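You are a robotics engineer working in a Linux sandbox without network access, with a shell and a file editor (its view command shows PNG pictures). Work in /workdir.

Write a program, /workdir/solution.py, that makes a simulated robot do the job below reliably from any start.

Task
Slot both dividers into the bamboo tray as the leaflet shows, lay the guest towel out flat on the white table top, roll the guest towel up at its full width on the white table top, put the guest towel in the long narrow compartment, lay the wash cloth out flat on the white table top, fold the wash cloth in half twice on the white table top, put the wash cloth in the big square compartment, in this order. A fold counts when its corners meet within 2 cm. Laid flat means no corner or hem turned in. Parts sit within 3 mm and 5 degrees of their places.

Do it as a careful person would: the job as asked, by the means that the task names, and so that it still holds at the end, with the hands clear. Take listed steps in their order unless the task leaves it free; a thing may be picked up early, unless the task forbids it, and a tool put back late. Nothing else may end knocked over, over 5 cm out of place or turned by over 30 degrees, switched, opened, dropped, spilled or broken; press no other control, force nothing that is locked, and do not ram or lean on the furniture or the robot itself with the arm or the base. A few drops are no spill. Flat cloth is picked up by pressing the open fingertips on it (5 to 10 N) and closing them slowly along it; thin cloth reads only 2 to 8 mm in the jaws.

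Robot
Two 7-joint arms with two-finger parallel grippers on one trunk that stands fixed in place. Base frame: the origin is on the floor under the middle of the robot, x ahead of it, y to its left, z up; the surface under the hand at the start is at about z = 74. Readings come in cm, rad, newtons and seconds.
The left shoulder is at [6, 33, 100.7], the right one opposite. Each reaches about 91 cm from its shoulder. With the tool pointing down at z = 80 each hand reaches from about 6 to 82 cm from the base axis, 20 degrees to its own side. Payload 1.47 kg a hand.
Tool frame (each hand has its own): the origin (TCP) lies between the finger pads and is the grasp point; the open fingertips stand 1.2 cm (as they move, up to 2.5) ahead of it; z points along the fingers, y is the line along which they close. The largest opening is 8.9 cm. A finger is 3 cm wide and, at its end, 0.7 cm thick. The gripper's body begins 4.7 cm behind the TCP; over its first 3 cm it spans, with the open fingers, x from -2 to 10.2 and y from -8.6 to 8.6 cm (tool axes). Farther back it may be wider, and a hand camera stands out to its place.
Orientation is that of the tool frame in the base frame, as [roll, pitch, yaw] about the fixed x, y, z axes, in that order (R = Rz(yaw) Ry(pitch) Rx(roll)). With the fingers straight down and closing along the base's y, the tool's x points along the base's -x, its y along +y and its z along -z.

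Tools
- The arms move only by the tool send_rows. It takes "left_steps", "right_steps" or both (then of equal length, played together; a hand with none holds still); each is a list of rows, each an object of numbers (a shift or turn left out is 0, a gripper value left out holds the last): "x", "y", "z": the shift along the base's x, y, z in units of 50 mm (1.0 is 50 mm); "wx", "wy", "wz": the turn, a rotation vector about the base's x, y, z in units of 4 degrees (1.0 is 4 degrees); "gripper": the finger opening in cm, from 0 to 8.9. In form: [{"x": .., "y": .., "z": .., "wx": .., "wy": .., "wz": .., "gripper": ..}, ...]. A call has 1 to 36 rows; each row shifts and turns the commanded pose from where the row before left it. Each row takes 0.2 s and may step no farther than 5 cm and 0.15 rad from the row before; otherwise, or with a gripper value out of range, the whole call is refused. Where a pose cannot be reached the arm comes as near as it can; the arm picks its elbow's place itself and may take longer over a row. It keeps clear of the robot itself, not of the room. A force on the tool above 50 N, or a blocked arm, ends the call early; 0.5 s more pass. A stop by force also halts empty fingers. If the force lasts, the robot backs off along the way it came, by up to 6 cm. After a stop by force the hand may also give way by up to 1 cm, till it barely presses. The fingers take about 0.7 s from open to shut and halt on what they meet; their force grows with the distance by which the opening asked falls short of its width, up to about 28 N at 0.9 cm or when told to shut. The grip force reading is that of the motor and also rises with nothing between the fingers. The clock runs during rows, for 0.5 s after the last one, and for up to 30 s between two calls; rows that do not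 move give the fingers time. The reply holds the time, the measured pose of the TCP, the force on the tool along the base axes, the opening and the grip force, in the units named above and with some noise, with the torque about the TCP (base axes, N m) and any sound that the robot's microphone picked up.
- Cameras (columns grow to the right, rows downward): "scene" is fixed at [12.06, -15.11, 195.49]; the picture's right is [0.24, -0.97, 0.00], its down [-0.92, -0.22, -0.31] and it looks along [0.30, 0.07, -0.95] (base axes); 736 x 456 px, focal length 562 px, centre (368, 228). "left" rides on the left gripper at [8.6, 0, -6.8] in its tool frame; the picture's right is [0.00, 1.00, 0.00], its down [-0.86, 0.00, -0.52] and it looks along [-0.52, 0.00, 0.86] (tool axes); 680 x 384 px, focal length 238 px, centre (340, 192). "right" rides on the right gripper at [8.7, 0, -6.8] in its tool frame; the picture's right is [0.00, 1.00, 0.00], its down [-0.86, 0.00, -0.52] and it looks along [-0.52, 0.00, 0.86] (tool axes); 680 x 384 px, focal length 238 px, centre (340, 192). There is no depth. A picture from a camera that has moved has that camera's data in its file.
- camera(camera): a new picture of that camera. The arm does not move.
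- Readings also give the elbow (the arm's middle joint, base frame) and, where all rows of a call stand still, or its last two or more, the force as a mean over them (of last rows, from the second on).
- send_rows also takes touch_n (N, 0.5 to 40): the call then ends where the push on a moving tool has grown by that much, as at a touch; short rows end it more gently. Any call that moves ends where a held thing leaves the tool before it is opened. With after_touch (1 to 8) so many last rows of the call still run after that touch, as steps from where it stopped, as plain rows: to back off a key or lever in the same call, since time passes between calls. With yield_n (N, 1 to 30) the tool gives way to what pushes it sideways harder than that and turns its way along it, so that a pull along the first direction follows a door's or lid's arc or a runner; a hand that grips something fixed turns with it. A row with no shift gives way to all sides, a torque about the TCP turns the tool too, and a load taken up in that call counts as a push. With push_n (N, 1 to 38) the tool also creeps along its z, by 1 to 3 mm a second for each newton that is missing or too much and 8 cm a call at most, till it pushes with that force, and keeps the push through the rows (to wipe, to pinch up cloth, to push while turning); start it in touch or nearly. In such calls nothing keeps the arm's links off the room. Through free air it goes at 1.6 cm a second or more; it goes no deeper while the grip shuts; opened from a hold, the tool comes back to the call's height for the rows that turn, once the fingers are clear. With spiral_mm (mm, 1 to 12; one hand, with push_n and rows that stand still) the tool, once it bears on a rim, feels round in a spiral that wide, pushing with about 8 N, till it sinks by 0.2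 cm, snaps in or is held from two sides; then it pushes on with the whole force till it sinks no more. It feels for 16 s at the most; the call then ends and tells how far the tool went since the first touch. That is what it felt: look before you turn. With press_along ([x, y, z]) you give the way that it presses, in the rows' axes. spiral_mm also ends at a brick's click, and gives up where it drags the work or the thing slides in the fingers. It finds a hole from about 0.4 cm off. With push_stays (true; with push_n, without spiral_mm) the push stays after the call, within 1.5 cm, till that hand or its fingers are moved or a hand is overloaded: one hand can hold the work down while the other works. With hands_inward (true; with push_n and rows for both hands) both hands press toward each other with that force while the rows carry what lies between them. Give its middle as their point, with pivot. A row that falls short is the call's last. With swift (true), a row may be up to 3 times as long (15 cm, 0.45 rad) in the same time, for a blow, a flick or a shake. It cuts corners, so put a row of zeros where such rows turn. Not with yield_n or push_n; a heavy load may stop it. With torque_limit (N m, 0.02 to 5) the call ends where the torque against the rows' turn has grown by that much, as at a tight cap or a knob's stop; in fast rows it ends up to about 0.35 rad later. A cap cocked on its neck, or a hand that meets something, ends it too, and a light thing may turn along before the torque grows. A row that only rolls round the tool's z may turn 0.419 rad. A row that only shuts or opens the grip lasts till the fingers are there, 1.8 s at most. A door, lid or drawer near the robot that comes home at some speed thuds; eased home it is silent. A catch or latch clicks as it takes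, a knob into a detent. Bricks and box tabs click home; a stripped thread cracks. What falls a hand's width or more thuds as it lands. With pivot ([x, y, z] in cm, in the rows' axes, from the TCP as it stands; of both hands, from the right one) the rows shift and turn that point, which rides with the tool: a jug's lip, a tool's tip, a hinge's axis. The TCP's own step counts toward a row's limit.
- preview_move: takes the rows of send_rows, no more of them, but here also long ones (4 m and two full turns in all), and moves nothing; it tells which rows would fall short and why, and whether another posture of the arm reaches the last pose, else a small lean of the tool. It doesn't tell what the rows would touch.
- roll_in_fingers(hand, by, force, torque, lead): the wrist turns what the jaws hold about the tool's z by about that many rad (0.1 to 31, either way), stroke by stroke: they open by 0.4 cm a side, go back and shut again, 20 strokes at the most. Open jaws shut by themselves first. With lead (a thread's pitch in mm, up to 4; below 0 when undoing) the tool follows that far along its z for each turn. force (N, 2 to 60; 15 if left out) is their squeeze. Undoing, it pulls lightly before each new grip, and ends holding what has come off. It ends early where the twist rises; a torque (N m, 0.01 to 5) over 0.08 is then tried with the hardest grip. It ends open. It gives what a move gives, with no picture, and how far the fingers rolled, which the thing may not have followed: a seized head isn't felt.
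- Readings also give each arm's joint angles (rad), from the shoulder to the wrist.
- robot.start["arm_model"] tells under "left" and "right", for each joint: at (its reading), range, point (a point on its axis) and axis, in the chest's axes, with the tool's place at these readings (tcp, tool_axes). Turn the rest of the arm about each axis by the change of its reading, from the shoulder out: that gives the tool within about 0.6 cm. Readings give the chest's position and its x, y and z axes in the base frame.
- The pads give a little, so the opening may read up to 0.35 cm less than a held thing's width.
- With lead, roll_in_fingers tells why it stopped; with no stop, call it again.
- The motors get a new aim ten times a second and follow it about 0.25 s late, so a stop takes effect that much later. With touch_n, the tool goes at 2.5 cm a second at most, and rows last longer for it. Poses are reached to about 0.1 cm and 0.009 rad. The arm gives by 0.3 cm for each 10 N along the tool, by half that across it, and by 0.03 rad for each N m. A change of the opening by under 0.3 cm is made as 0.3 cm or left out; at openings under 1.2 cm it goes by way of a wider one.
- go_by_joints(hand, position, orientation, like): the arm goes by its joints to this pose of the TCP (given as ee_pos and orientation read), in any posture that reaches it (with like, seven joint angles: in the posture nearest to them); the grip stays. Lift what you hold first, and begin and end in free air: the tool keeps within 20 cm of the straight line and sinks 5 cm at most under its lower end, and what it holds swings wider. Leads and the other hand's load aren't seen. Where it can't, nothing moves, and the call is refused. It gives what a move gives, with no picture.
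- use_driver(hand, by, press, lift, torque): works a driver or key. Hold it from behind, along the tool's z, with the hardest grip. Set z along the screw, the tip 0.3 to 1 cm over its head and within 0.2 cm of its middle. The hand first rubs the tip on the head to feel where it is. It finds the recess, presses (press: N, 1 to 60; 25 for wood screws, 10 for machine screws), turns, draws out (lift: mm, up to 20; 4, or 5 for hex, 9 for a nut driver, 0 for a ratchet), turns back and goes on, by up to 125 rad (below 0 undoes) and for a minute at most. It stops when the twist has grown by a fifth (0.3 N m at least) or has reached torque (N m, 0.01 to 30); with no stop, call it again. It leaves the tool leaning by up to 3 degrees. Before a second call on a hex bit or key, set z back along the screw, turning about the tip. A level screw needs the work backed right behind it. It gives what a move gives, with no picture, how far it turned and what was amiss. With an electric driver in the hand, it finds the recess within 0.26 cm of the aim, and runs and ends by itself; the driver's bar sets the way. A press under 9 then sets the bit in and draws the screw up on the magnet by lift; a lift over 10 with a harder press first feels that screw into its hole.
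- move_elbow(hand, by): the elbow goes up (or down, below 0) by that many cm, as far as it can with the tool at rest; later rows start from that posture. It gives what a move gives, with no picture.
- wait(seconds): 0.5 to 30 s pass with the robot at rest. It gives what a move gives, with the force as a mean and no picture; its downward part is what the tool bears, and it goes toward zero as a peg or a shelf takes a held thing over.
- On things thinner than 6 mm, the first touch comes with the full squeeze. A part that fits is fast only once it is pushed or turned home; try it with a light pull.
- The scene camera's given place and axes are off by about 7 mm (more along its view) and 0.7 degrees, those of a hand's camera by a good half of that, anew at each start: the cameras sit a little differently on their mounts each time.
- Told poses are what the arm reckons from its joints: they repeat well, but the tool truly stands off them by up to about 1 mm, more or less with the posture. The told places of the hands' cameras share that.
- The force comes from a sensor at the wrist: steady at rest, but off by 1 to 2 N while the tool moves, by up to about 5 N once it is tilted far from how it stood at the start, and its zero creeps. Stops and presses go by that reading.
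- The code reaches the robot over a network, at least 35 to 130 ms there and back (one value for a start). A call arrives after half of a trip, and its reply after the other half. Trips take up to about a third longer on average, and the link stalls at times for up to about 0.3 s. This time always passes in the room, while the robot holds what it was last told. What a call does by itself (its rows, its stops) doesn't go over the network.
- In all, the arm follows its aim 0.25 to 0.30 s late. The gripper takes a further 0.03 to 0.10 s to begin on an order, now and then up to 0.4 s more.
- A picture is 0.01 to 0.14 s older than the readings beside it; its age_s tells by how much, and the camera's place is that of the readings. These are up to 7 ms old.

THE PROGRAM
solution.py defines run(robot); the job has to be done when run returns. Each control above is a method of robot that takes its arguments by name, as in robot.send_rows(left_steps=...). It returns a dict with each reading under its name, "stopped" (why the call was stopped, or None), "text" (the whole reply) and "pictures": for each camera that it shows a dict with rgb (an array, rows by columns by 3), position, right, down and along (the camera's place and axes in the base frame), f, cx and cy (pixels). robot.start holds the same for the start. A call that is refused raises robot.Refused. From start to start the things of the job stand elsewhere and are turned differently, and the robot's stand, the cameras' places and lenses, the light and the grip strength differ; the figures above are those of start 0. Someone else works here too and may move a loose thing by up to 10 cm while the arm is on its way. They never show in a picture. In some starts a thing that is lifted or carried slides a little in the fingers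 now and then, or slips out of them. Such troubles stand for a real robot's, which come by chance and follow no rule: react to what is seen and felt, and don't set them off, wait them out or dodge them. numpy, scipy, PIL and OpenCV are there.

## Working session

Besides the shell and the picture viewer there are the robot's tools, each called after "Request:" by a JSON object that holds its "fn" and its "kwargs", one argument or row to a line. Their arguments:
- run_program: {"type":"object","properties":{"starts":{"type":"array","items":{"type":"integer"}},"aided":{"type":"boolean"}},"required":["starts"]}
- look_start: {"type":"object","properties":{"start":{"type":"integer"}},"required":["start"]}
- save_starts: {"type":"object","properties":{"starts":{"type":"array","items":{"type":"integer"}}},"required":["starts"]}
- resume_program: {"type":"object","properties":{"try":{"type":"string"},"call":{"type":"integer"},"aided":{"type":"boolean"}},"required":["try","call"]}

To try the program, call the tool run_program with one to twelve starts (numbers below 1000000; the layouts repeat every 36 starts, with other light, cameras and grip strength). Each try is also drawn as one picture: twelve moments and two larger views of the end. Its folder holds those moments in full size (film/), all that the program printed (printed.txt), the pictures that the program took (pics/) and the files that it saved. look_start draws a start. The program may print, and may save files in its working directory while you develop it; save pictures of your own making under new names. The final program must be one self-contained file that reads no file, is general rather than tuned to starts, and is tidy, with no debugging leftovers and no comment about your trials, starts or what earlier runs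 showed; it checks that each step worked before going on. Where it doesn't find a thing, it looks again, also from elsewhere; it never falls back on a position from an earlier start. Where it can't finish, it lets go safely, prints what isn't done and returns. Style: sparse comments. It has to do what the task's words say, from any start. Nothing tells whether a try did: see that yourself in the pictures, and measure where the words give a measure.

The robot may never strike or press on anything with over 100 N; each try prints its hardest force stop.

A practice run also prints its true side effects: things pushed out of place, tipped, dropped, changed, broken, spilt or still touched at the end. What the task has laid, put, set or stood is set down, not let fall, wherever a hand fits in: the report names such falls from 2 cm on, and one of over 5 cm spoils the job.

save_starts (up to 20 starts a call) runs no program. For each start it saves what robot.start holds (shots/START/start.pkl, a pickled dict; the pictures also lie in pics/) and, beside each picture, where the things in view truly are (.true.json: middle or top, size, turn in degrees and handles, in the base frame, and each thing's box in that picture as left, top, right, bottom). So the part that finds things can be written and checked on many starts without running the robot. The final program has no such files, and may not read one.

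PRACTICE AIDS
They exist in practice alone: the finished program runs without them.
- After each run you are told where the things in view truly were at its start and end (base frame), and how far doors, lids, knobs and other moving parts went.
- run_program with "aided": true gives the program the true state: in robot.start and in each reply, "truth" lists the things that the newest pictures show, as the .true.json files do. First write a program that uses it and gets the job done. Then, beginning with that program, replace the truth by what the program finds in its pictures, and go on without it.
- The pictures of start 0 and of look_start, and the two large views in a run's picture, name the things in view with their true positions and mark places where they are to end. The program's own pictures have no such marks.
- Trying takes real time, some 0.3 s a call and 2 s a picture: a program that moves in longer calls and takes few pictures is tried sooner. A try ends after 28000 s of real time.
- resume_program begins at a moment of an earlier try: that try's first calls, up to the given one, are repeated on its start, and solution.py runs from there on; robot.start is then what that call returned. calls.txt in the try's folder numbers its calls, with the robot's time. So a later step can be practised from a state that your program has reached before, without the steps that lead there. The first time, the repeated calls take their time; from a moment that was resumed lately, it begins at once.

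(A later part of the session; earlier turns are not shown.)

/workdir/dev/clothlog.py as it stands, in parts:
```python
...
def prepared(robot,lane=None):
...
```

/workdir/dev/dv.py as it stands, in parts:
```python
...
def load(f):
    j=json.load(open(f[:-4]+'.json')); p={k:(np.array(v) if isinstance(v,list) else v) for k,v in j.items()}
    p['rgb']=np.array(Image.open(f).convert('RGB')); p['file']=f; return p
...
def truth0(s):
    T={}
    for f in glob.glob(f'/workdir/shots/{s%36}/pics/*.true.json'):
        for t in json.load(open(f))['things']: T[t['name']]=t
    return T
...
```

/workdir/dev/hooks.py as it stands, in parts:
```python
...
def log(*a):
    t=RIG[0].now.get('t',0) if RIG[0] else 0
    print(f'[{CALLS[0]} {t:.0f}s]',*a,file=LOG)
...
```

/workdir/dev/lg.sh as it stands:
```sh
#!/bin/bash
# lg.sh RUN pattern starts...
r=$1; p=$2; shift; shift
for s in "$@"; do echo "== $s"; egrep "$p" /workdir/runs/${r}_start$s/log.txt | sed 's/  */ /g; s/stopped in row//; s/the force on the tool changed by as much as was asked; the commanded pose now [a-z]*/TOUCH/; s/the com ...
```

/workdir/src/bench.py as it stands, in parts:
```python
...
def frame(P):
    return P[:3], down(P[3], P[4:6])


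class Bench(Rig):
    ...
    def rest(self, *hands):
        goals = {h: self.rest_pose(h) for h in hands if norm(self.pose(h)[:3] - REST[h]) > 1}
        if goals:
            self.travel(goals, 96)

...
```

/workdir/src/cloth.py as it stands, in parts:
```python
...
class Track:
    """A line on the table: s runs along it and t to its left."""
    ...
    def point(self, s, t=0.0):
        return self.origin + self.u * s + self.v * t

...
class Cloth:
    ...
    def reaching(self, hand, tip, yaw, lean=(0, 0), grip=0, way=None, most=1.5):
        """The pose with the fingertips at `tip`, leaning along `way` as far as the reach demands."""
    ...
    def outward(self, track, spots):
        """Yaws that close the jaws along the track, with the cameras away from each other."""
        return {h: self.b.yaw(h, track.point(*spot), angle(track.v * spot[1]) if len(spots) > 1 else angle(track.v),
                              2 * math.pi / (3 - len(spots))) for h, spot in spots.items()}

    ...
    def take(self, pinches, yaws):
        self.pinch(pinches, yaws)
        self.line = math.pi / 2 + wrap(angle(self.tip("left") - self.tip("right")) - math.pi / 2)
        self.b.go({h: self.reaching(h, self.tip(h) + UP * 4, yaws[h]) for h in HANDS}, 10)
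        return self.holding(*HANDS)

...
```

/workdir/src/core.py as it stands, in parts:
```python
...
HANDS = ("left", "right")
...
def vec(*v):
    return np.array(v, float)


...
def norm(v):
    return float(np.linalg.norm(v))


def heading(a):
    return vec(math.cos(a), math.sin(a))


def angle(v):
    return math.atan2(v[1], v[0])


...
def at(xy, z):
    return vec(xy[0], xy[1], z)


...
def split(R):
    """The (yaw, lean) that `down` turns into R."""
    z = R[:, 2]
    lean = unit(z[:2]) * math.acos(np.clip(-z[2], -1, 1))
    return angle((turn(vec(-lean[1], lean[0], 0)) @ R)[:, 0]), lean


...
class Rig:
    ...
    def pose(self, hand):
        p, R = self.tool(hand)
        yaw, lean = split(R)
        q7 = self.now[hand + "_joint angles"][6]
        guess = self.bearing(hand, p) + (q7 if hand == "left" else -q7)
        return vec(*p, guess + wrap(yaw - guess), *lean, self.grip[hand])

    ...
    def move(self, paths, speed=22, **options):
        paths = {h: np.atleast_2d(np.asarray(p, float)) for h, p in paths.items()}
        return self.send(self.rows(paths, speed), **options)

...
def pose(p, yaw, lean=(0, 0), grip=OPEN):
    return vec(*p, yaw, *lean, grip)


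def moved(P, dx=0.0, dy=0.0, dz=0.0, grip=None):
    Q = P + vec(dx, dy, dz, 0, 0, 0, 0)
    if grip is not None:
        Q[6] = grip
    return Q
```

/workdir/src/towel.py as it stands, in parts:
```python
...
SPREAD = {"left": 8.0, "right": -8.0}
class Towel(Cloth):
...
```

View /workdir/start0/pics/000_scene.png

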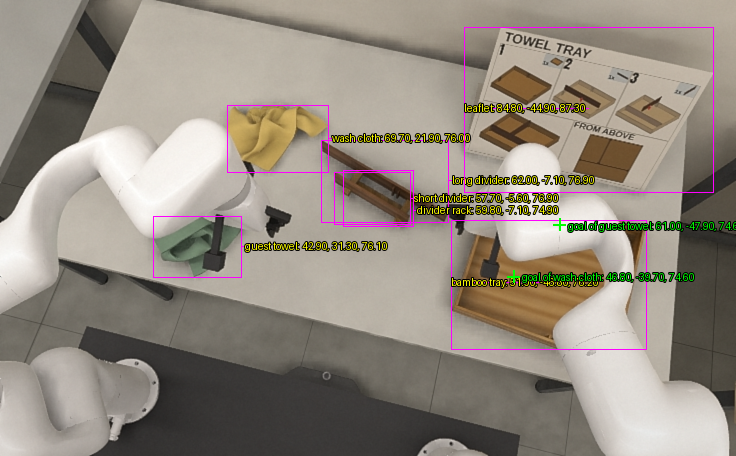

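```bash
cd /workdir; nproc; W=260 dev/lg.sh 035 'STOP|SLIP|FAILED|FLAT|measure' 454 490 526 562 598 634 670 706; head -c 1500 runs/035_start598/calls.txt; ls runs/035_start598
```

```text
2
== 454
[81 171s] FLAT
[93 206s] measure (0.30, 0.22) (31.45, 31.51) [0.65, 0.68]
[102 238s] measure (0.40, 0.35) (27.20, 27.69) [0.65, 0.46]
[118 283s] measure (0.41, 0.44) (24.21, 24.34) [0.61, 0.49]
[134 322s] measure (0.47, 0.29) (18.44, 19.54) [0.84, 0.46]
[148 360s] measure (0.38, 0.92) (19.56, 19.34) [0.65, 0.42]
[164 403s] measure (0.56, 0.52) (15.55, 15.73) [0.72, 0.8]
== 490
[105 253s] FLAT
[117 287s] measure (0.16, 0.52) (31.46, 31.60) [0.48, 0.32]
[126 322s] measure (0.25, 0.70) (26.74, 26.86) [0.51, 0.64]
[142 360s] measure (0.44, 0.35) (22.22, 22.52) [0.99, 0.72]
[156 404s] measure (0.33, 0.48) (21.21, 21.07) [0.72, 0.88]
[172 447s] measure (0.26, 1.00) (16.60, 16.41) [0.83, 1.04]
== 526
[103 251s] FLAT
[115 289s] measure (0.11, 0.92) (32.78, 32.40) [0.59, 0.59]
[124 323s] measure (0.28, 1.93) (28.24, 28.01) [0.63, 0.44]
[140 375s] measure (0.36, 1.93) (20.98, 20.65) [0.81, 0.81]
[156 423s] measure (0.33, 1.33) (17.80, 16.86) [0.55, 0.7]
[172 471s] measure (0.27, 2.12) (13.39, 13.42) [0.63, 0.44]
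== 562
[269 776s] FAILED the guest towel does not lie flat
== 598
[71 151s] SLIPPED  9 (left hand): the held thing left (([43.36, 33.39, 101.01]), 0.0) (([45.35, 11.53, 101.03]), 0.75)
[196 477s] FLAT
[208 514s] measure (0.46, 0.60) (34.61, 34.27) [0.72, 0.67]
[217 548s] measure (0.30, 0.76) (29.81, 29.84) [0.67, 0.43]
[233 588s] measure (0.84, 0.67) (25.82, 26.00) [2.03, 2.09]
[241 610s] STOP {} left hand out of reach, approached as far as the arm can (([49.3 , 27.57, 77.84]), ([-0.1, -0.4, 0.])) (([48.32, 11.5 , 77.87]), ([0.1, -0.6, 0.8]))
[242 611s] STOP {} left hand out of reach, approached as far as the arm can (([49.21, 27.42, 77.7]), ([0. , 0. , -0.1])) (([48.33, 11.45, 77.96]), ([0.4, 0.1, 0.8]))
[243 613s] STOP {} left hand out of reach, approached as far as the arm can (([49.19, 27.37, 77.75]), ([0. , 0. , -0.2])) (([48.72, 11.39, 78.52]), ([0.5, 0. , 0.7]))
[244 614s] STOP {} left hand out of reach, approached as far as the arm can (([48.7 , 11.37, 83.05]), ([0.4, -0.2, 0.7])) (([49.12, 27.28, 78.76]), ([-0.1, -0.1, 0.1]))
[249 622s] measure (2.89, 0.28) (24.60, 24.92) [2.44, 2.35]
[251 628s] STOP {} left hand out of reach, approached as far as the arm can (([49.06, 27.28, 79.67]), ([0. , -0.6, -0.3]))
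[265 660s] measure (1.20, 0.30) (22.40, 22.79) [2.75, 2.73]
[287 711s] measure (1.15, 0.37) (21.49, 21.53) [2.99, 2.99]
[304 749s] measure (0.52, 1.02) (20.46, 20.54) [3.28, 3.28]
== 634
[91 219s] FLAT
[103 258s] measure (2.25, 0.08) (33.19, 33.66) [0.76, 0.68]
[107 280s] STOP {} left hand out of reach, approached as far as the arm can (([38.03, 18.2 , 87.51]), ([0.2, 0.4, 0.5])) (([42. , 33.92, 83.44]), ([-0.3, -0.1, 0.3]))
[110 287s] measure (2.38, 0.23) (33.29, 33.58) [0.0, 0.43]
[119 316s] STOP {} left hand out of reach, approached as far as the arm can (([45.97, 33.05, 78.33]), ([0.4, -0.3, 1.3])) (([44.17, 17.36, 78.26]), ([0. , -0.1, 0.5]))
[120 318s] STOP {} left hand out of reach, approached as far as the arm can (([46.03, 33.18, 78.32]), ([0. , -0.3, 1.7])) (([44.27, 17.33, 78.37]), ([0.3, -0.2, 0.1]))
[121 320s] STOP {} left hand out of reach, approached as far as the arm can (([46.02, 33.27, 78.3]), ([0.1, -0.1, 2.5])) (([44.67, 17.23, 78.47]), ([0.2, -0.1, 0.3]))
[122 322s] STOP {} left hand out of reach, approached as far as the arm can (([46.14, 16.75, 94.22]), ([0.1, -0.2, 0.2])) (([44.21, 36.18, 93.37]), ([0.2, 0.1, 0.4]))
[128 332s] STOP {} left hand out of reach, approached as far as the arm can (([44.17, 36.06, 94.3]), ([0.2, 0.2, 0.2])) (([53.85, 4.79, 109.68]), ([0.1, 0. , 0.1]))
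[129 333s] STOP {} left hand out of reach, approached as far as the arm can (([44.12, 36.02, 95.33]), ([0.2, 0.1, 0.3]))
[131 334s] measure (8.06, 5.64) (19.64, 19.66) [1.12, 1.12]
[133 339s] STOP {} left hand out of reach, approached as far as the arm can (([44.16, 36.13, 95.33]), ([0.1, 0.1, 0.2]))
[134 340s] STOP {} left hand out of reach, approached as far as the arm can (([44.09, 36.32, 95.21]), ([0.2, 0. , 0.2]))
[136 341s] STOP {} left hand out of reach, approached as far as the arm can (([44.12, 36.51, 95.21]), ([0.2, 0.1, 0.3]))
[137 343s] STOP {} left hand out of reach, approached as far as the arm can (([44.1 , 36.59, 95.21]), ([0.4, 0.1, 0.1])) (([28.82, -57.43, 105.22]), ([0. , -0.3, 0.]))
[138 344s] STOP {} left hand out of reach, approached as far as the arm can (([44.15, 36.78, 95.2]), ([0. , 0. , 0.2])) (([29.21, -55.24, 104.64]), ([0.4, -0.1, 0.3]))
[140 360s] STOP {} left hand out of reach, approached as far as the arm can (([43.32, 46.64, 88.23]), ([0.6, 0.6, 0.1])) (([46.17, 24.48, 77.34]), ([0. , 0.5, 2.6]))
[141 360s] STOP {} left hand out of reach, approached as far as the arm can (([43.23, 46.76, 88.23]), ([0.3, 0.5, 0.])) (([46.25, 24.49, 77.35]), ([0.2, 0. , 2.4]))
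[142 361s] STOP {} left hand out of reach, approached as far as the arm can (([43.34, 46.82, 88.14]), ([0.4, 0.5, 0.])) (([46.72, 24.42, 77.66]), ([0.1, -0.3, 2.2]))
[143 364s] STOP {} left hand out of reach, approached as far as the arm can (([42.95, 44.89, 94.9]), ([0.3, 0.4, 0.2])) (([42.68, 6.43, 94.95]), ([0.3, -0.2, 0.]))
[144 365s] STOP {} left hand out of reach, approached as far as the arm can (([42.65, 44.01, 96.36]), ([0. , 0.4, -0.1]))
[146 366s] measure (6.80, 8.20) (12.59, 12.58) [6.65, 6.6]
[148 372s] STOP {} left hand out of reach, approached as far as the arm can (([42.67, 44.1 , 96.37]), ([0.4, 0.3, 0.2]))
[149 372s] STOP {} left hand out of reach, approached as far as the arm can (([42.62, 44.18, 96.3]), ([0.4, 0.3, 0.2]))
[151 373s] STOP {} left hand out of reach, approached as far as the arm can (([42.6 , 44.27, 96.29]), ([0.4, 0.4, 0.1]))
== 670
[103 245s] FLAT
[115 282s] measure (0.27, 0.14) (31.42, 31.71) [0.68, 0.68]
[124 310s] measure (1.21, 0.25) (25.40, 26.21) [1.04, 0.47]
[140 350s] measure (1.30, 0.20) (24.78, 24.94) [2.08, 2.08]
[156 389s] measure (0.99, 0.16) (24.36, 24.43) [2.39, 2.39]
[178 438s] measure (1.41, 0.40) (23.92, 24.04) [2.73, 2.68]
[199 486s] measure (0.98, 0.21) (24.06, 23.99) [3.04, 3.04]
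[220 535s] measure (0.96, 0.30) (23.88, 23.89) [3.33, 3.28]
== 706
[105 252s] FLAT
[117 289s] measure (0.19, 0.31) (31.45, 31.60) [0.68, 0.68]
[126 324s] measure (0.37, 0.37) (26.95, 27.41) [0.65, 0.65]
[142 364s] measure (0.63, 0.47) (24.75, 24.54) [1.59, 1.84]
[158 413s] measure (0.41, 3.17) (25.22, 24.83) [1.89, 1.89]
[174 458s] measure (0.47, 3.96) (25.57, 25.43) [2.13, 2.0]
[190 506s] measure (0.50, 3.06) (25.65, 25.52) [2.35, 2.27]
[206 542s] measure (0.55, 2.54) (25.65, 25.43) [2.67, 2.73]
1 6.6 s send_rows
2 7.8 s send_rows
3 8.6 s send_rows
4 8.6 s camera
5 9.4 s send_rows
6 14.7 s go_by_joints
7 15.9 s send_rows
8 16.7 s send_rows
9 16.7 s camera
10 19.8 s send_rows
11 25.0 s send_rows
12 25.8 s send_rows
13 25.8 s camera
14 29.4 s send_rows
15 30.2 s send_rows
16 30.2 s camera
17 34.7 s send_rows
18 35.4 s send_rows
19 35.5 s camera
20 40.3 s send_rows
21 41.1 s send_rows
22 41.1 s camera
23 43.8 s send_rows
24 46.8 s send_rows
25 47.6 s send_rows
26 47.6 s camera
27 48.9 s send_rows
28 49.6 s send_rows
29 49.7 s camera
30 51.9 s send_rows
31 53.1 s send_rows
32 53.9 s send_rows
33 54.0 s camera
34 57.2 s send_rows
35 59.6 s send_rows
36 63.7 s send_rows
37 67.5 s send_rows
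38 70.5 s send_rows
39 73.5 s send_rows
40 74.7 s send_rows
41 75.4 s send_rows
42 75.5 s camera
43 77.8 s send_rows
44 78.6 s send_rows
45 78.6 s camera
46 83.3 s send_rows
47 84.1 s send_rows
48 86.5 s go_by_joints
49 87.7 s send_rows
50 88.5 s send_rows
51 88.6 s camera
52 91.9 s send_rows
53 94.5 s send_rows
54 97.4 s send_rows
55 101.6 s send_rows
56 102.8 s send_rows
57 106.7 s send_rows
58 108.5 s send_rows
59 111.1 s send_rows
60 118.1 s send_rows
61 120.7 s send_rows
62 124.7 s send_rows
63 125.8 s send_rows
64 126.6 s send_rows
65 126.7 s camera
66 132.8 s send_rows
67 136.0 s send_rows
68 138.9 s send_rows
69 147.7 s send_rows
70 148.9 s send_rows
71 151.2 s send_rows
72 153.6 s send_rows
73 155.9 s send_rows
74 159.1 s send_rows
75 162.8 s send_rows
76 167.7 s send_rows
77 17calls.txt
film
film.png
log.txt
p01.png
p02.png
p03.png
p04.png
p05.png
p06.png
pics
printed.txt
solution.py
v01.pkl
v01w.png
v02.pkl
v02w.png
v03.pkl
v03g.png
v04.pkl
v04g.png
v05.pkl
v05g.png
v06.pkl
v06g.png
v07.pkl
v07g.png
v08.pkl
v08g.png
v09.pkl
v09g.png
v10.pkl
v10g.png
v11.pkl
v11g.png
v12.pkl
v12g.png
v13.pkl
v13g.png
v14.pkl
v14g.png
v15.pkl
v15g.png
v16.pkl
v16g.png
v17.pkl
v17g.png
v18.pkl
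v18g.png
v19.pkl
v19g.png
```

```bash
cd /workdir; ls runs/035_start634/pics | head -5; cat runs/035_start634/pics/$(ls runs/035_start634/pics | grep json | tail -1); python -c "
import pickle,numpy as np
np.set_printoptions(precision=2,suppress=True)
s=pickle.load(open('shots/0/start.pkl','rb'))
for h in ('left','right'):
  m=s['arm_model'][h]
  for k in m: print(h,k,np.array(m[k]).round(2).tolist())
"; sed -n 1,200p runs/035_start634/log.txt | sed -n '/FLAT/,$p' | head -30 | cut -c1-200
```

```text
000_left.json
000_left.png
000_right.json
000_right.png
000_scene.json
{"position": [52.54, 45.44, 100.74], "right": [0.1309, -0.9912, -0.0159], "down": [-0.7034, -0.1042, 0.7031], "along": [-0.6987, -0.0808, -0.7109], "f": 238.4, "cx": 340.0, "cy": 192.0, "age_s": 0.05}left at [0.91, -0.34, -0.26, 2.08, -0.09, 1.4, -2.46]
left range [[-3.05, 3.05], [-2.02, 2.06], [-3.05, 3.05], [-0.05, 3.16], [-3.05, 3.05], [-1.66, 3.11], [-3.05, 3.05]]
left point [[6.0, 33.0, 0.0], [6.0, 33.0, 0.0], [-0.02, 40.76, 27.6], [3.97, 37.8, 29.31], [31.59, 16.19, 31.03], [31.59, 16.19, 31.03], [37.48, 11.39, 21.33]]
left axis [[0.0, 0.0, -1.0], [0.79, 0.61, 0.0], [0.21, -0.26, -0.94], [0.62, 0.78, -0.09], [-0.76, 0.62, 0.17], [0.63, 0.78, 0.0], [0.0, -0.0, 1.0]]
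[91 219s] FLAT
[95 240s] pinch [('l', 0.76, 0.0), ('r', 0.68, 0.01)]
[103 258s] look 7 g a0.82 0.82 o[41.7 25.9] -7d 33.6x27.7 gap2.4 76.9
[103 258s] measure (2.25, 0.08) (33.19, 33.66) [0.76, 0.68]
[107 280s] STOP {} left hand out of reach, approached as far as the arm can (array([38.03, 18.2 , 87.51]), array([0.2, 0.4, 0.5])) (array([42.  , 33.92, 83.44]), array([-0.3, -0.1,  0.3]))
[110 287s] look 8 g a0.82 0.82 o[41.5 25.4] -5d 33.5x27.7 gap1.9 76.6
[110 287s] measure (2.38, 0.23) (33.29, 33.58) [0.0, 0.43]
[119 316s] STOP {} left hand out of reach, approached as far as the arm can (array([45.97, 33.05, 78.33]), array([ 0.4, -0.3,  1.3])) (array([44.17, 17.36, 78.26]), array([ 0. , -0.1,  0.5]))
[120 318s] STOP {} left hand out of reach, approached as far as the arm can (array([46.03, 33.18, 78.32]), array([ 0. , -0.3,  1.7])) (array([44.27, 17.33, 78.37]), array([ 0.3, -0.2,  0.1]))
[121 320s] STOP {} left hand out of reach, approached as far as the arm can (array([46.02, 33.27, 78.3 ]), array([ 0.1, -0.1,  2.5])) (array([44.67, 17.23, 78.47]), array([ 0.2, -0.1,  0.3]))
[122 322s] STOP {} left hand out of reach, approached as far as the arm can (array([46.14, 16.75, 94.22]), array([ 0.1, -0.2,  0.2])) (array([44.21, 36.18, 93.37]), array([0.2, 0.1, 0.4]))
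[128 332s] STOP {} left hand out of reach, approached as far as the arm can (array([44.17, 36.06, 94.3 ]), array([0.2, 0.2, 0.2])) (array([ 53.85,   4.79, 109.68]), array([0.1, 0. , 0.1]))
[129 333s] STOP {} left hand out of reach, approached as far as the arm can (array([44.12, 36.02, 95.33]), array([0.2, 0.1, 0.3]))
[131 334s] look 9 g a0.35 0.47 o[40.5 34.2] -5d 19.7x23.6 gap6.9 81.2
[131 334s] measure (8.06, 5.64) (19.64, 19.66) [1.12, 1.12]
[133 339s] STOP {} left hand out of reach, approached as far as the arm can (array([44.16, 36.13, 95.33]), array([0.1, 0.1, 0.2]))
[134 340s] STOP {} left hand out of reach, approached as far as the arm can (array([44.09, 36.32, 95.21]), array([0.2, 0. , 0.2]))
[136 341s] STOP {} left hand out of reach, approached as far as the arm can (array([44.12, 36.51, 95.21]), array([0.2, 0.1, 0.3]))
[137 343s] STOP {} left hand out of reach, approached as far as the arm can (array([44.1 , 36.59, 95.21]), array([0.4, 0.1, 0.1])) (array([ 28.82, -57.43, 105.22]), array([ 0. , -0.3,  0. ]))
[138 344s] STOP {} left hand out of reach, approached as far as the arm can (array([44.15, 36.78, 95.2 ]), array([0. , 0. , 0.2])) (array([ 29.21, -55.24, 104.64]), array([ 0.4, -0.1,  0.3]))
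[140 360s] STOP {} left hand out of reach, approached as far as the arm can (array([43.32, 46.64, 88.23]), array([0.6, 0.6, 0.1])) (array([46.17, 24.48, 77.34]), array([0. , 0.5, 2.6]))
[141 360s] STOP {} left hand out of reach, approached as far as the arm can (array([43.23, 46.76, 88.23]), array([0.3, 0.5, 0. ])) (array([46.25, 24.49, 77.35]), array([0.2, 0. , 2.4]))
[142 361s] STOP {} left hand out of reach, approached as far as the arm can (array([43.34, 46.82, 88.14]), array([0.4, 0.5, 0. ])) (array([46.72, 24.42, 77.66]), array([ 0.1, -0.3,  2.2]))
[143 364s] STOP {} left hand out of reach, approached as far as the arm can (array([42.95, 44.89, 94.9 ]), array([0.3, 0.4, 0.2])) (array([42.68,  6.43, 94.95]), array([ 0.3, -0.2,  0. ]))
[144 365s] STOP {} left hand out of reach, approached as far as the arm can (array([42.65, 44.01, 96.36]), array([ 0. ,  0.4, -0.1]))
[146 366s] look 10 g a0.17 0.48 o[39.1 30.5] 8d 12.6x19.6 gap5.6 80.2
[146 366s] measure (6.80, 8.20) (12.59, 12.58) [6.65, 6.6]
[148 372s] STOP {} left hand out of reach, approached as far as the arm can (array([42.67, 44.1 , 96.37]), array([0.4, 0.3, 0.2]))
[149 372s] STOP {} left hand out of reach, approached as far as the arm can (array([42.62, 44.18, 96.3 ]), array([0.4, 0.3, 0.2]))
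[151 373s] STOP {} left hand out of reach, approached as far as the arm can (array([42.6 , 44.27, 96.29]), array([0.4, 0.4, 0.1]))Traceback (most recent call last):
  File "<string>", line 7, in <module>
    for k in m: print(h,k,np.array(m[k]).round(2).tolist())
                          ~~~~~~~~~~~~~~~~~~~~^^^
numpy._core._exceptions._UFuncOutputCastingError: Cannot cast ufunc 'multiply' output from dtype('float64') to dtype('bool') with casting rule 'same_kind'
```

View /workdir/runs/035_start634/film.png

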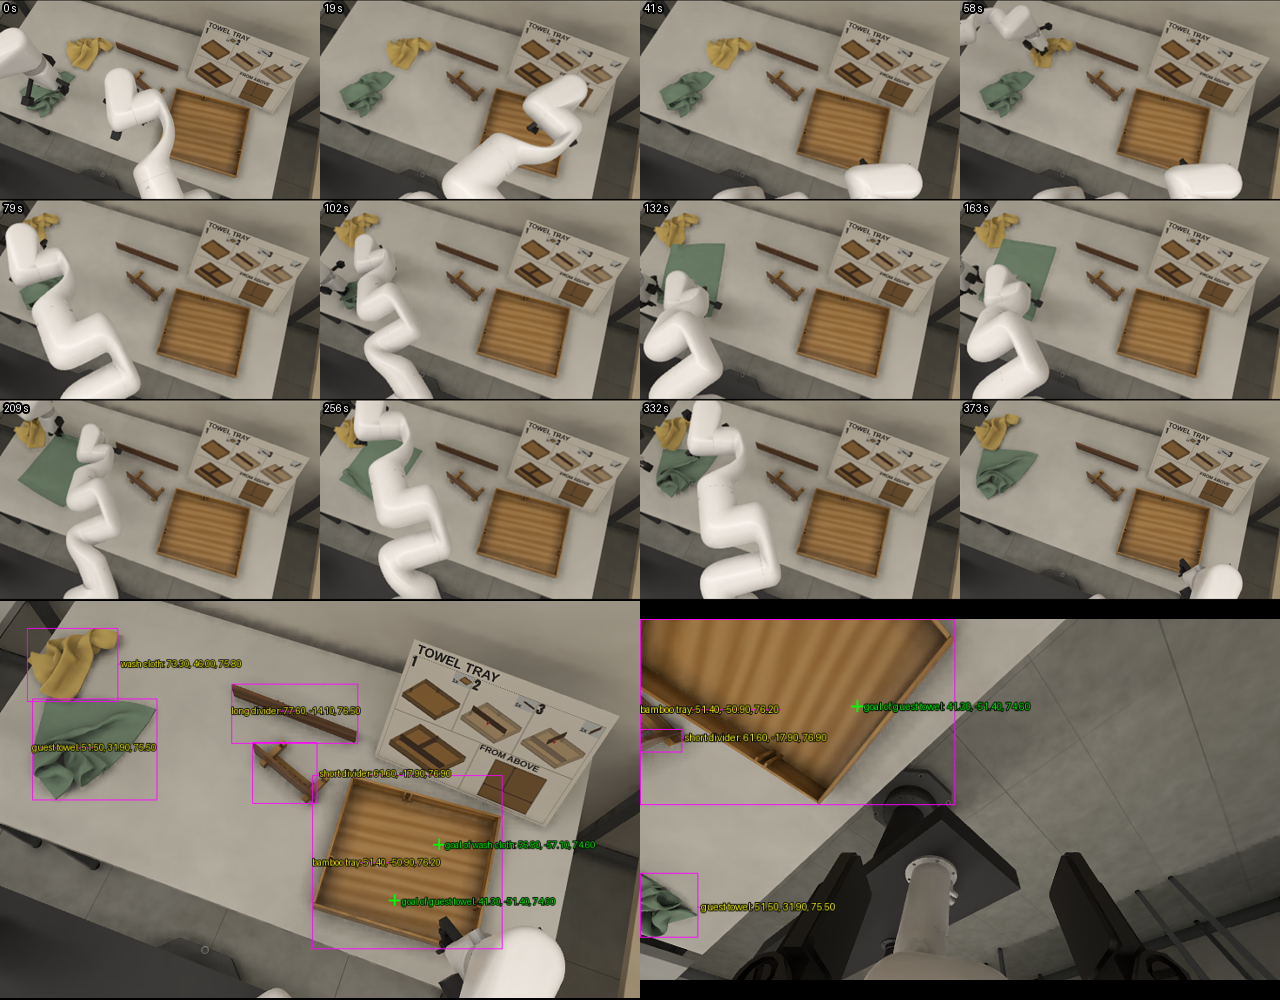

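```bash
cd /workdir; cat > solution.py <<'E'
import sys; sys.path[:0]=['/workdir/dev']
from clothlog import *
def run(robot):
    b=prepared(robot,10)
    def J(tag):
        log(tag,*[(h[0],b.pose(h),np.round(b.now[h+'_joint angles'],2),b.now[h+'_elbow']) for h in HANDS])
    J('start')
    c=Towel(b); 
    track=Track(vec(41.7,25.9),heading(-.12),33,27)
    spots={h:(1,t) for h,t in SPREAD.items()}; c.yaws=c.outward(track,spots); log(c.yaws)
    for lean,z,s in ((.44,9,0),(.44,4,-1),(.17,5,0),(-.6,5,6),(0,9,6),(.44,4,-1)):
        r=b.move({h: c.reaching(h, at(track.point(s,t), TABLE+z), c.yaws[h], track.u*lean, 4) for h,t in SPREAD.items()})
        J(f'{lean} {r}')
        if r: log(b.now['text'][:900])
E
```

```text
(no output)
```

Request:
{"fn": "resume_program", "kwargs": {
  "try": "035_start634",
  "call": 106,
  "aided": true
}}

```text
start 634: the program ran to its end; ended at 290 s after 6 calls; force stops 0; side effects: none; picture: runs/036_start634/film.png
truly, at the start (base frame, cm): bamboo tray middle [51.4, -50.9, 76.2], turned 3.0 degrees; long divider middle [77.6, -14.1, 76.5], turned 86.0 degrees; short divider middle [61.6, -17.9, 76.9], turned -112.0 degrees; guest towel middle [43.4, 24.2, 76.2], its own corners [[32.5, 20.1, 74.5], [42.8, 14.6, 76.3], [56.6, 14.9, 74.5], [34.7, 26.4, 79.3]], 28% lying open; white table top top [64.0, -15.0, 74.0], turned -90.0 degrees; long narrow compartment top [41.3, -51.4, 74.6], turned 3.0 degrees; wash cloth middle [71.6, 15.8, 75.9], its own corners [[78.6, 4.5, 74.3], [73.8, 17.3, 74.3], [71.9, 26.9, 74.3], [61.3, 10.7, 74.8]], 32% lying open; big square compartment top [56.8, -57.1, 74.6], turned 3.0 degrees; divider rack middle [63.6, -19.5, 74.9], turned -112.0 degrees
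truly, at the end (base frame, cm): bamboo tray middle [51.4, -50.9, 76.2], turned 3.0 degrees; long divider middle [77.6, -14.1, 76.5], turned 86.0 degrees; short divider middle [61.6, -17.9, 76.9], turned -112.0 degrees; guest towel middle [56.7, 24.1, 74.4], its own corners [[52.6, 37.6, 74.9], [44.7, 11.9, 74.9], [73.8, 8.4, 74.3], [75.7, 36.0, 74.3]], 82% lying open; white table top top [64.0, -15.0, 74.0], turned -90.0 degrees; long narrow compartment top [41.3, -51.4, 74.6], turned 3.0 degrees; wash cloth middle [73.9, 45.9, 75.7], its own corners [[84.4, 38.4, 74.3], [75.4, 48.3, 74.3], [69.2, 56.6, 74.2], [66.3, 36.6, 75.2]], 33% lying open; big square compartment top [56.8, -57.1, 74.6], turned 3.0 degrees
```

```bash
cd /workdir; cat runs/036_start634/log.txt | sed 's/array//g; s/  */ /g' | cut -c1-900
```

```text
[0 280s] start ('l', ([42.04, 33.94, 83.15, 1.45, 0.43, -0.05, 4.99]), ([-1.46, 0.8 , 1.78, 2.68, 1.62, -0.81, -0.24]), [13.3, 52.61, 121.91]) ('r', ([38.05, 18.21, 83.17, -1.68, 0.44, -0.05, 5.04]), ([ 1.73, 0.64, -0.7 , 1.83, -0.04, 0.66, 2.88]), [6.09, -11.9, 121.71])
[0 280s] {'left': 1.4507963267948965, 'right': -1.6907963267948967}
[1 281s] STOP {} left hand out of reach, approached as far as the arm can (([41.97, 33.9 , 83.55]), ([-0.1, 0.1, 0.3])) (([38.53, 18.16, 83.73]), ([-0.2, -0.2, 0.1]))
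[1 281s] 0.44 left hand out of reach, approached as far as the arm can ('l', ([41.97, 33.9 , 83.55, 1.45, 0.43, -0.05, 4. ]), ([-1.47, 0.81, 1.8 , 2.68, 1.64, -0.82, -0.25]), [13.11, 52.68, 121.78]) ('r', ([38.53, 18.16, 83.73, -1.68, 0.44, -0.05, 4. ]), ([ 1.72, 0.64, -0.7 , 1.82, -0.04, 0.67, 2.87]), [6.3, -12.1, 121.89])
[1 281s] t: 280.9
left_ee_pos: [41.97, 33.9, 83.55]
left_orientation: [2.705, -0.002, 1.448]
left_force: [-0.1, 0.1, 0.3]
left_wrist_torque: [-0.01, -0.01, -0.01]
left_grip_width: 4.0
left_grasp_force: 0.1
left_joint angles: [-1.471, 0.808, 1.798, 2.676, 1.637, -0.817, -0.253]
left_elbow: [13.11, 52.68, 121.78]
left hand out of reach, approached as far as the arm can: row 1 (row 1: the arm would meet the other arm; short by 1.7 cm and 0.0 rad)
right_ee_pos: [38.53, 18.16, 83.73]
right_orientation: [-2.7, 0.003, -1.683]
right_force: [-0.2, -0.2, 0.1]
right_wrist_torque: [0.03, -0.03, 0.03]
right_grip_width: 4.04
right_grasp_force: 0.1
right_joint angles: [1.719, 0.637, -0.696, 1.817, -0.044, 0.667, 2.871]
right_elbow: [6.3, -12.1, 121.89]
right hand out of reach, approached as far as the arm can: row 1 (row 1: the arm would meet the other arm; short by 1.9 cm and 0.0 rad)
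left joints allow a turn 
[2 282s] STOP {} left hand out of reach, approached as far as the arm can (([40.74, 34.09, 80.43]), ([0.1, 0. , 0.2])) (([38.76, 18.2 , 80.09]), ([ 0.1, -0.2, 0.3]))
[2 282s] 0.44 left hand out of reach, approached as far as the arm can ('l', ([40.74, 34.09, 80.43, 1.45, 0.43, -0.05, 4. ]), ([-1.45, 0.77, 1.71, 2.78, 1.45, -0.76, -0.06]), [13.49, 52.21, 122.19]) ('r', ([38.76, 18.2 , 80.09, -1.69, 0.43, -0.05, 4. ]), ([ 1.68, 0.71, -0.66, 1.81, -0.01, 0.61, 2.88]), [6.7, -10.49, 120.19])
[2 282s] t: 282.0
left_ee_pos: [40.74, 34.09, 80.43]
left_orientation: [2.704, 0.002, 1.454]
left_force: [0.1, 0.0, 0.2]
left_wrist_torque: [0.0, 0.0, -0.01]
left_grip_width: 4.0
left_grasp_force: 0.1
left_joint angles: [-1.454, 0.77, 1.707, 2.782, 1.447, -0.757, -0.065]
left_elbow: [13.49, 52.21, 122.19]
left hand out of reach, approached as far as the arm can: row 1 (row 1: the arm would meet the robot's body; short by 0.3 cm and 0.0 rad)
right_ee_pos: [38.76, 18.2, 80.09]
right_orientation: [-2.709, -0.001, -1.691]
right_force: [0.1, -0.2, 0.3]
right_wrist_torque: [0.04, 0.02, 0.03]
right_grip_width: 4.04
right_grasp_force: 0.0
right_joint angles: [1.682, 0.71, -0.66, 1.81, -0.01, 0.613, 2.875]
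right_elbow: [6.7, -10.49, 120.19]
left joints allow a turn about the tool's z of: [0.0, -3.316]
right joints allow a turn about the tool's z of: [0.698, -6.283]
chest position: [-0.01, 0.01, 100.7]
che
[3 284s] STOP {} left hand out of reach, approached as far as the arm can (([41.45, 33.95, 80.93]), ([-0.2, -0.3, 0.3])) (([40.33, 18.03, 81.46]), ([-0.1, -0.2, 0.5]))
[3 284s] 0.17 left hand out of reach, approached as far as the arm can ('l', ([41.45, 33.95, 80.93, 1.45, 0.29, -0.04, 4. ]), ([-1.31, 0.79, 1.62, 2.56, 1.77, -0.82, -0.38]), [16.3, 51.51, 121.59]) ('r', ([40.33, 18.03, 81.46, -1.7 , 0.17, -0.02, 4. ]), ([ 1.42, 0.67, -0.48, 1.66, 0.18, 0.8 , 2.62]), [11.72, -11.78, 120.8])
[3 284s] t: 283.8
left_ee_pos: [41.45, 33.95, 80.93]
left_orientation: [2.845, 0.002, 1.454]
left_force: [-0.2, -0.3, 0.3]
left_wrist_torque: [0.04, -0.01, 0.01]
left_grip_width: 4.0
left_grasp_force: 0.1
left_joint angles: [-1.312, 0.787, 1.623, 2.557, 1.772, -0.824, -0.379]
left_elbow: [16.3, 51.51, 121.59]
left hand out of reach, approached as far as the arm can: row 2 (row 2: the arm would meet the other arm; short by 0.7 cm and 0.105 rad)
right_ee_pos: [40.33, 18.03, 81.46]
right_orientation: [-2.969, -0.002, -1.696]
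right_force: [-0.1, -0.2, 0.5]
right_wrist_torque: [0.02, -0.02, 0.03]
right_grip_width: 4.04
right_grasp_force: 0.0
right_joint angles: [1.419, 0.67, -0.478, 1.665, 0.18, 0.805, 2.62]
right_elbow: [11.72, -11.78, 120.8]
left joints allow a turn about the tool's z of: [2.618, -1.571]
right joints allow a turn about the tool's z of: [0.873, -6.283]
chest position: [-0.01, 0.01, 1
[4 286s] STOP {} left hand out of reach, approached as far as the arm can (([49.63, 33.03, 81. ]), ([ 0.4, 0.6, -0.2])) (([47.84, 16.83, 81.06]), ([ 0.1, 0. , -0.1]))
[4 286s] -0.6 left hand out of reach, approached as far as the arm can ('l', ([49.63, 33.03, 81. , 1.45, -0.55, 0.07, 4. ]), ([-0.11, 1.19, 0.37, 0.9 , 2.8 , -1.66, -1.49]), [35.1, 34.29, 106.91]) ('r', ([47.84, 16.83, 81.06, -1.69, -0.5 , 0.19, 4. ]), ([ 0.78, 1.08, -0.15, 0.88, 0.59, 1.5 , 2.24]), [26.7, -13.8, 109.99])
[4 286s] t: 286.4
left_ee_pos: [49.63, 33.03, 81.0]
left_orientation: [-2.59, -0.002, 1.45]
left_force: [0.4, 0.6, -0.2]
left_wrist_torque: [-0.07, 0.05, 0.05]
left_grip_width: 4.0
left_grasp_force: 0.0
left_joint angles: [-0.11, 1.194, 0.372, 0.897, 2.801, -1.656, -1.487]
left_elbow: [35.1, 34.29, 106.91]
left hand out of reach, approached as far as the arm can: row 7 (row 7: joint 6 at its end (1 is at the shoulder); short by 0.4 cm and 0.052 rad)
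right_ee_pos: [47.84, 16.83, 81.06]
right_orientation: [2.623, 0.126, -1.723]
right_force: [0.1, 0.0, -0.1]
right_wrist_torque: [0.01, 0.01, 0.02]
right_grip_width: 4.04
right_grasp_force: 0.0
right_joint angles: [0.777, 1.077, -0.152, 0.878, 0.592, 1.503, 2.239]
right_elbow: [26.7, -13.8, 109.99]
left joints allow a turn about the tool's z of: [1.571, -4.538]
right joints allow a turn about the tool's z of: [0.873, -5.585]
chest position: [-0.01, 0.0
[5 288s] 0 None ('l', ([48.58, 33.19, 85.45, 1.45, 0.01, -0. , 4. ]), ([-0.38, 0.52, 0.52, 1.75, 2.83, -0.95, -1.43]), [24.09, 37.42, 123.92]) ('r', ([46.68, 17.27, 85.37, -1.7 , -0. , -0. , 4. ]), ([ 1.15, 0.76, -0.38, 1.33, 0.29, 1.11, 2.43]), [17.39, -12.22, 118.7])
[6 290s] 0.44 None ('l', ([40.61, 34.05, 80.09, -4.83, 0.43, -0.05, 4. ]), ([-1.44, 0.1 , 1.37, 2.53, 3.08, -0.16, -1.71]), [11.61, 36.21, 129.79]) ('r', ([38.7 , 18.19, 80.25, -1.68, 0.43, -0.05, 4. ]), ([ 1.7 , 0.71, -0.67, 1.82, -0. , 0.6 , 2.87]), [6.5, -10.61, 120.31])
```

```bash
cd /workdir; python - <<'E'
import sys; sys.path[:0]=['dev','src']
from dv import *
import numpy as np, math
rows=[]
for s in range(36):
    t=truth0(s); r=t.get('divider rack'); tb=t['white table top']['top']; near,left=tb[0]-35.2,tb[1]+70.3
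    if not r: print(s,'norack'); continue
    a=math.radians(r['yaw']); u=np.array([math.cos(a),math.sin(a)]); v=np.array([-u[1],u[0]])
    P=np.array([np.array(r['centre'][:2])+u*i*7.55+v*j*4 for i in(-1,1) for j in(-1,1)])
    front=max(near+3.5,37)
    lane=max(p[1]+(6 if p[0]<front+20 else 3.5) for p in P)
    rows.append((round(lane,1),s,round(near),round(left),round(front),P[:,0].min().round(),P[:,0].max().round(),P[:,1].max().round()))
for r in sorted(rows): print(*r)
E
cat > solution.py <<'E'
import sys; sys.path[:0]=['/workdir/dev']
from clothlog import *
def run(robot):
    b=prepared(robot,10)
    def J(tag):
        log(tag,np.round(b.now['left_joint angles'],1),np.round(b.now['right_joint angles'],1),round(norm(b.pose('right')[4:6]),2))
    def canon(hand,P):
        side=-1 if hand=='left' else 1; bearing=angle(P[:2]-b.arms[hand].shoulder[:2])
        b.take(robot.go_by_joints(hand=hand, position=P[:3].tolist(), orientation=Rotation.from_matrix(frame(P)[1]).as_euler("xyz").tolist(),like=[side * bearing, 0.0, 0.0, 1.8, 0.0, 1.5, float(side * (bearing - P[3]))]))
    c=Towel(b)
    b.go({'right':moved(b.pose('right'),dy=-15,dz=8)}); b.go({'left':moved(b.pose('left'),dx=8,dz=10)})
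    for restx in (28,44):
      for y,nose in ((26,43),(26,46),(18,43),(18,46),(10,44)):
        REST['left'][0]=restx
        b.rest('right'); canon('left',pose(vec(50,45,100),0.3)); b.rest('left'); J(f'--- rest {restx} y{y} nose{nose}')
        track=Track(vec(nose-1.3,y),heading(0),33,27)
        spots={h:(1,t) for h,t in SPREAD.items()}; c.yaws=c.outward(track,spots)
        for lean,z,s in ((.44,15,0),(.44,4,-1),(-.6,5,6),(0,9,8)):
            r=b.move({h: c.reaching(h, at(track.point(s,t), TABLE+z), c.yaws[h], track.u*lean, 4,track.v,.5) for h,t in SPREAD.items()},24)
            J(f'{lean} {r and b.now["text"].split("can:")[1][:60]}')
        b.go({h:moved(b.pose(h),dz=8) for h in HANDS})
E
```

```text
7 norack
19 norack
28 norack
-8.6 9 39 60 42 66.0 77.0 -12.0
-7.5 22 29 55 37 57.0 70.0 -11.0
-5.5 13 24 55 37 49.0 57.0 -11.0
-4.1 29 34 55 37 57.0 69.0 -8.0
-3.7 25 29 60 37 57.0 70.0 -7.0
-3.0 16 24 55 37 47.0 57.0 -9.0
-2.3 31 34 60 37 63.0 75.0 -6.0
-1.6 14 24 60 37 61.0 69.0 -5.0
-1.3 10 29 65 37 60.0 69.0 -5.0
-1.2 34 29 60 37 65.0 79.0 -5.0
-1.1 2 29 55 37 53.0 64.0 -7.0
-0.8 33 24 65 37 61.0 69.0 -4.0
0.0 4 34 55 37 60.0 70.0 -3.0
0.1 11 39 65 42 63.0 74.0 -3.0
0.9 1 39 55 42 63.0 76.0 -3.0
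1.1 12 29 65 37 54.0 65.0 -3.0
1.2 6 34 60 37 62.0 75.0 -2.0
1.9 18 39 65 42 66.0 77.0 -2.0
3.4 3 34 65 37 70.0 82.0 -0.0
4.5 32 29 65 37 61.0 71.0 1.0
4.8 0 29 65 37 54.0 66.0 1.0
4.8 20 24 60 37 52.0 63.0 -1.0
4.8 24 24 65 37 59.0 69.0 1.0
5.2 5 24 60 37 54.0 64.0 -1.0
5.2 21 24 60 37 51.0 63.0 -1.0
6.1 27 29 65 37 62.0 70.0 3.0
7.2 23 29 70 37 53.0 65.0 3.0
7.8 35 29 65 37 54.0 64.0 3.0
8.9 17 24 70 37 54.0 66.0 5.0
10.3 15 29 75 37 68.0 79.0 7.0
10.6 8 29 65 37 51.0 64.0 5.0
10.6 26 34 70 37 63.0 77.0 7.0
10.9 30 29 65 37 53.0 65.0 7.0
```

Request:
{"fn": "resume_program", "kwargs": {
  "try": "035_start634",
  "call": 106,
  "aided": true
}}

```text
start 634: the program ran to its end; ended at 511 s after 82 calls; force stops 0; side effects: none; picture: runs/037_start634/film.png
truly, at the start (base frame, cm): bamboo tray middle [51.4, -50.9, 76.2], turned 3.0 degrees; long divider middle [77.6, -14.1, 76.5], turned 86.0 degrees; short divider middle [61.6, -17.9, 76.9], turned -112.0 degrees; guest towel middle [43.4, 24.2, 76.2], its own corners [[32.5, 20.1, 74.5], [42.8, 14.6, 76.3], [56.6, 14.9, 74.5], [34.7, 26.4, 79.3]], 28% lying open; white table top top [64.0, -15.0, 74.0], turned -90.0 degrees; long narrow compartment top [41.3, -51.4, 74.6], turned 3.0 degrees; wash cloth middle [71.6, 15.8, 75.9], its own corners [[78.6, 4.5, 74.3], [73.8, 17.3, 74.3], [71.9, 26.9, 74.3], [61.3, 10.7, 74.8]], 32% lying open; big square compartment top [56.8, -57.1, 74.6], turned 3.0 degrees; divider rack middle [63.6, -19.5, 74.9], turned -112.0 degrees
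truly, at the end (base frame, cm): bamboo tray middle [51.4, -50.9, 76.2], turned 3.0 degrees; long divider middle [77.6, -14.1, 76.5], turned 86.0 degrees; short divider middle [61.6, -17.9, 76.9], turned -112.0 degrees; guest towel middle [56.7, 24.1, 74.4], its own corners [[52.6, 37.6, 74.9], [44.7, 11.9, 74.9], [73.8, 8.4, 74.3], [75.7, 36.0, 74.3]], 82% lying open; long narrow compartment top [41.3, -51.4, 74.6], turned 3.0 degrees; wash cloth middle [73.9, 45.9, 75.7], its own corners [[84.4, 38.4, 74.3], [75.4, 48.3, 74.3], [69.2, 56.6, 74.2], [66.3, 36.6, 75.2]], 33% lying open; big square compartment top [56.8, -57.1, 74.6], turned 3.0 degrees; divider rack middle [63.6, -19.5, 74.9], turned -112.0 degrees
```

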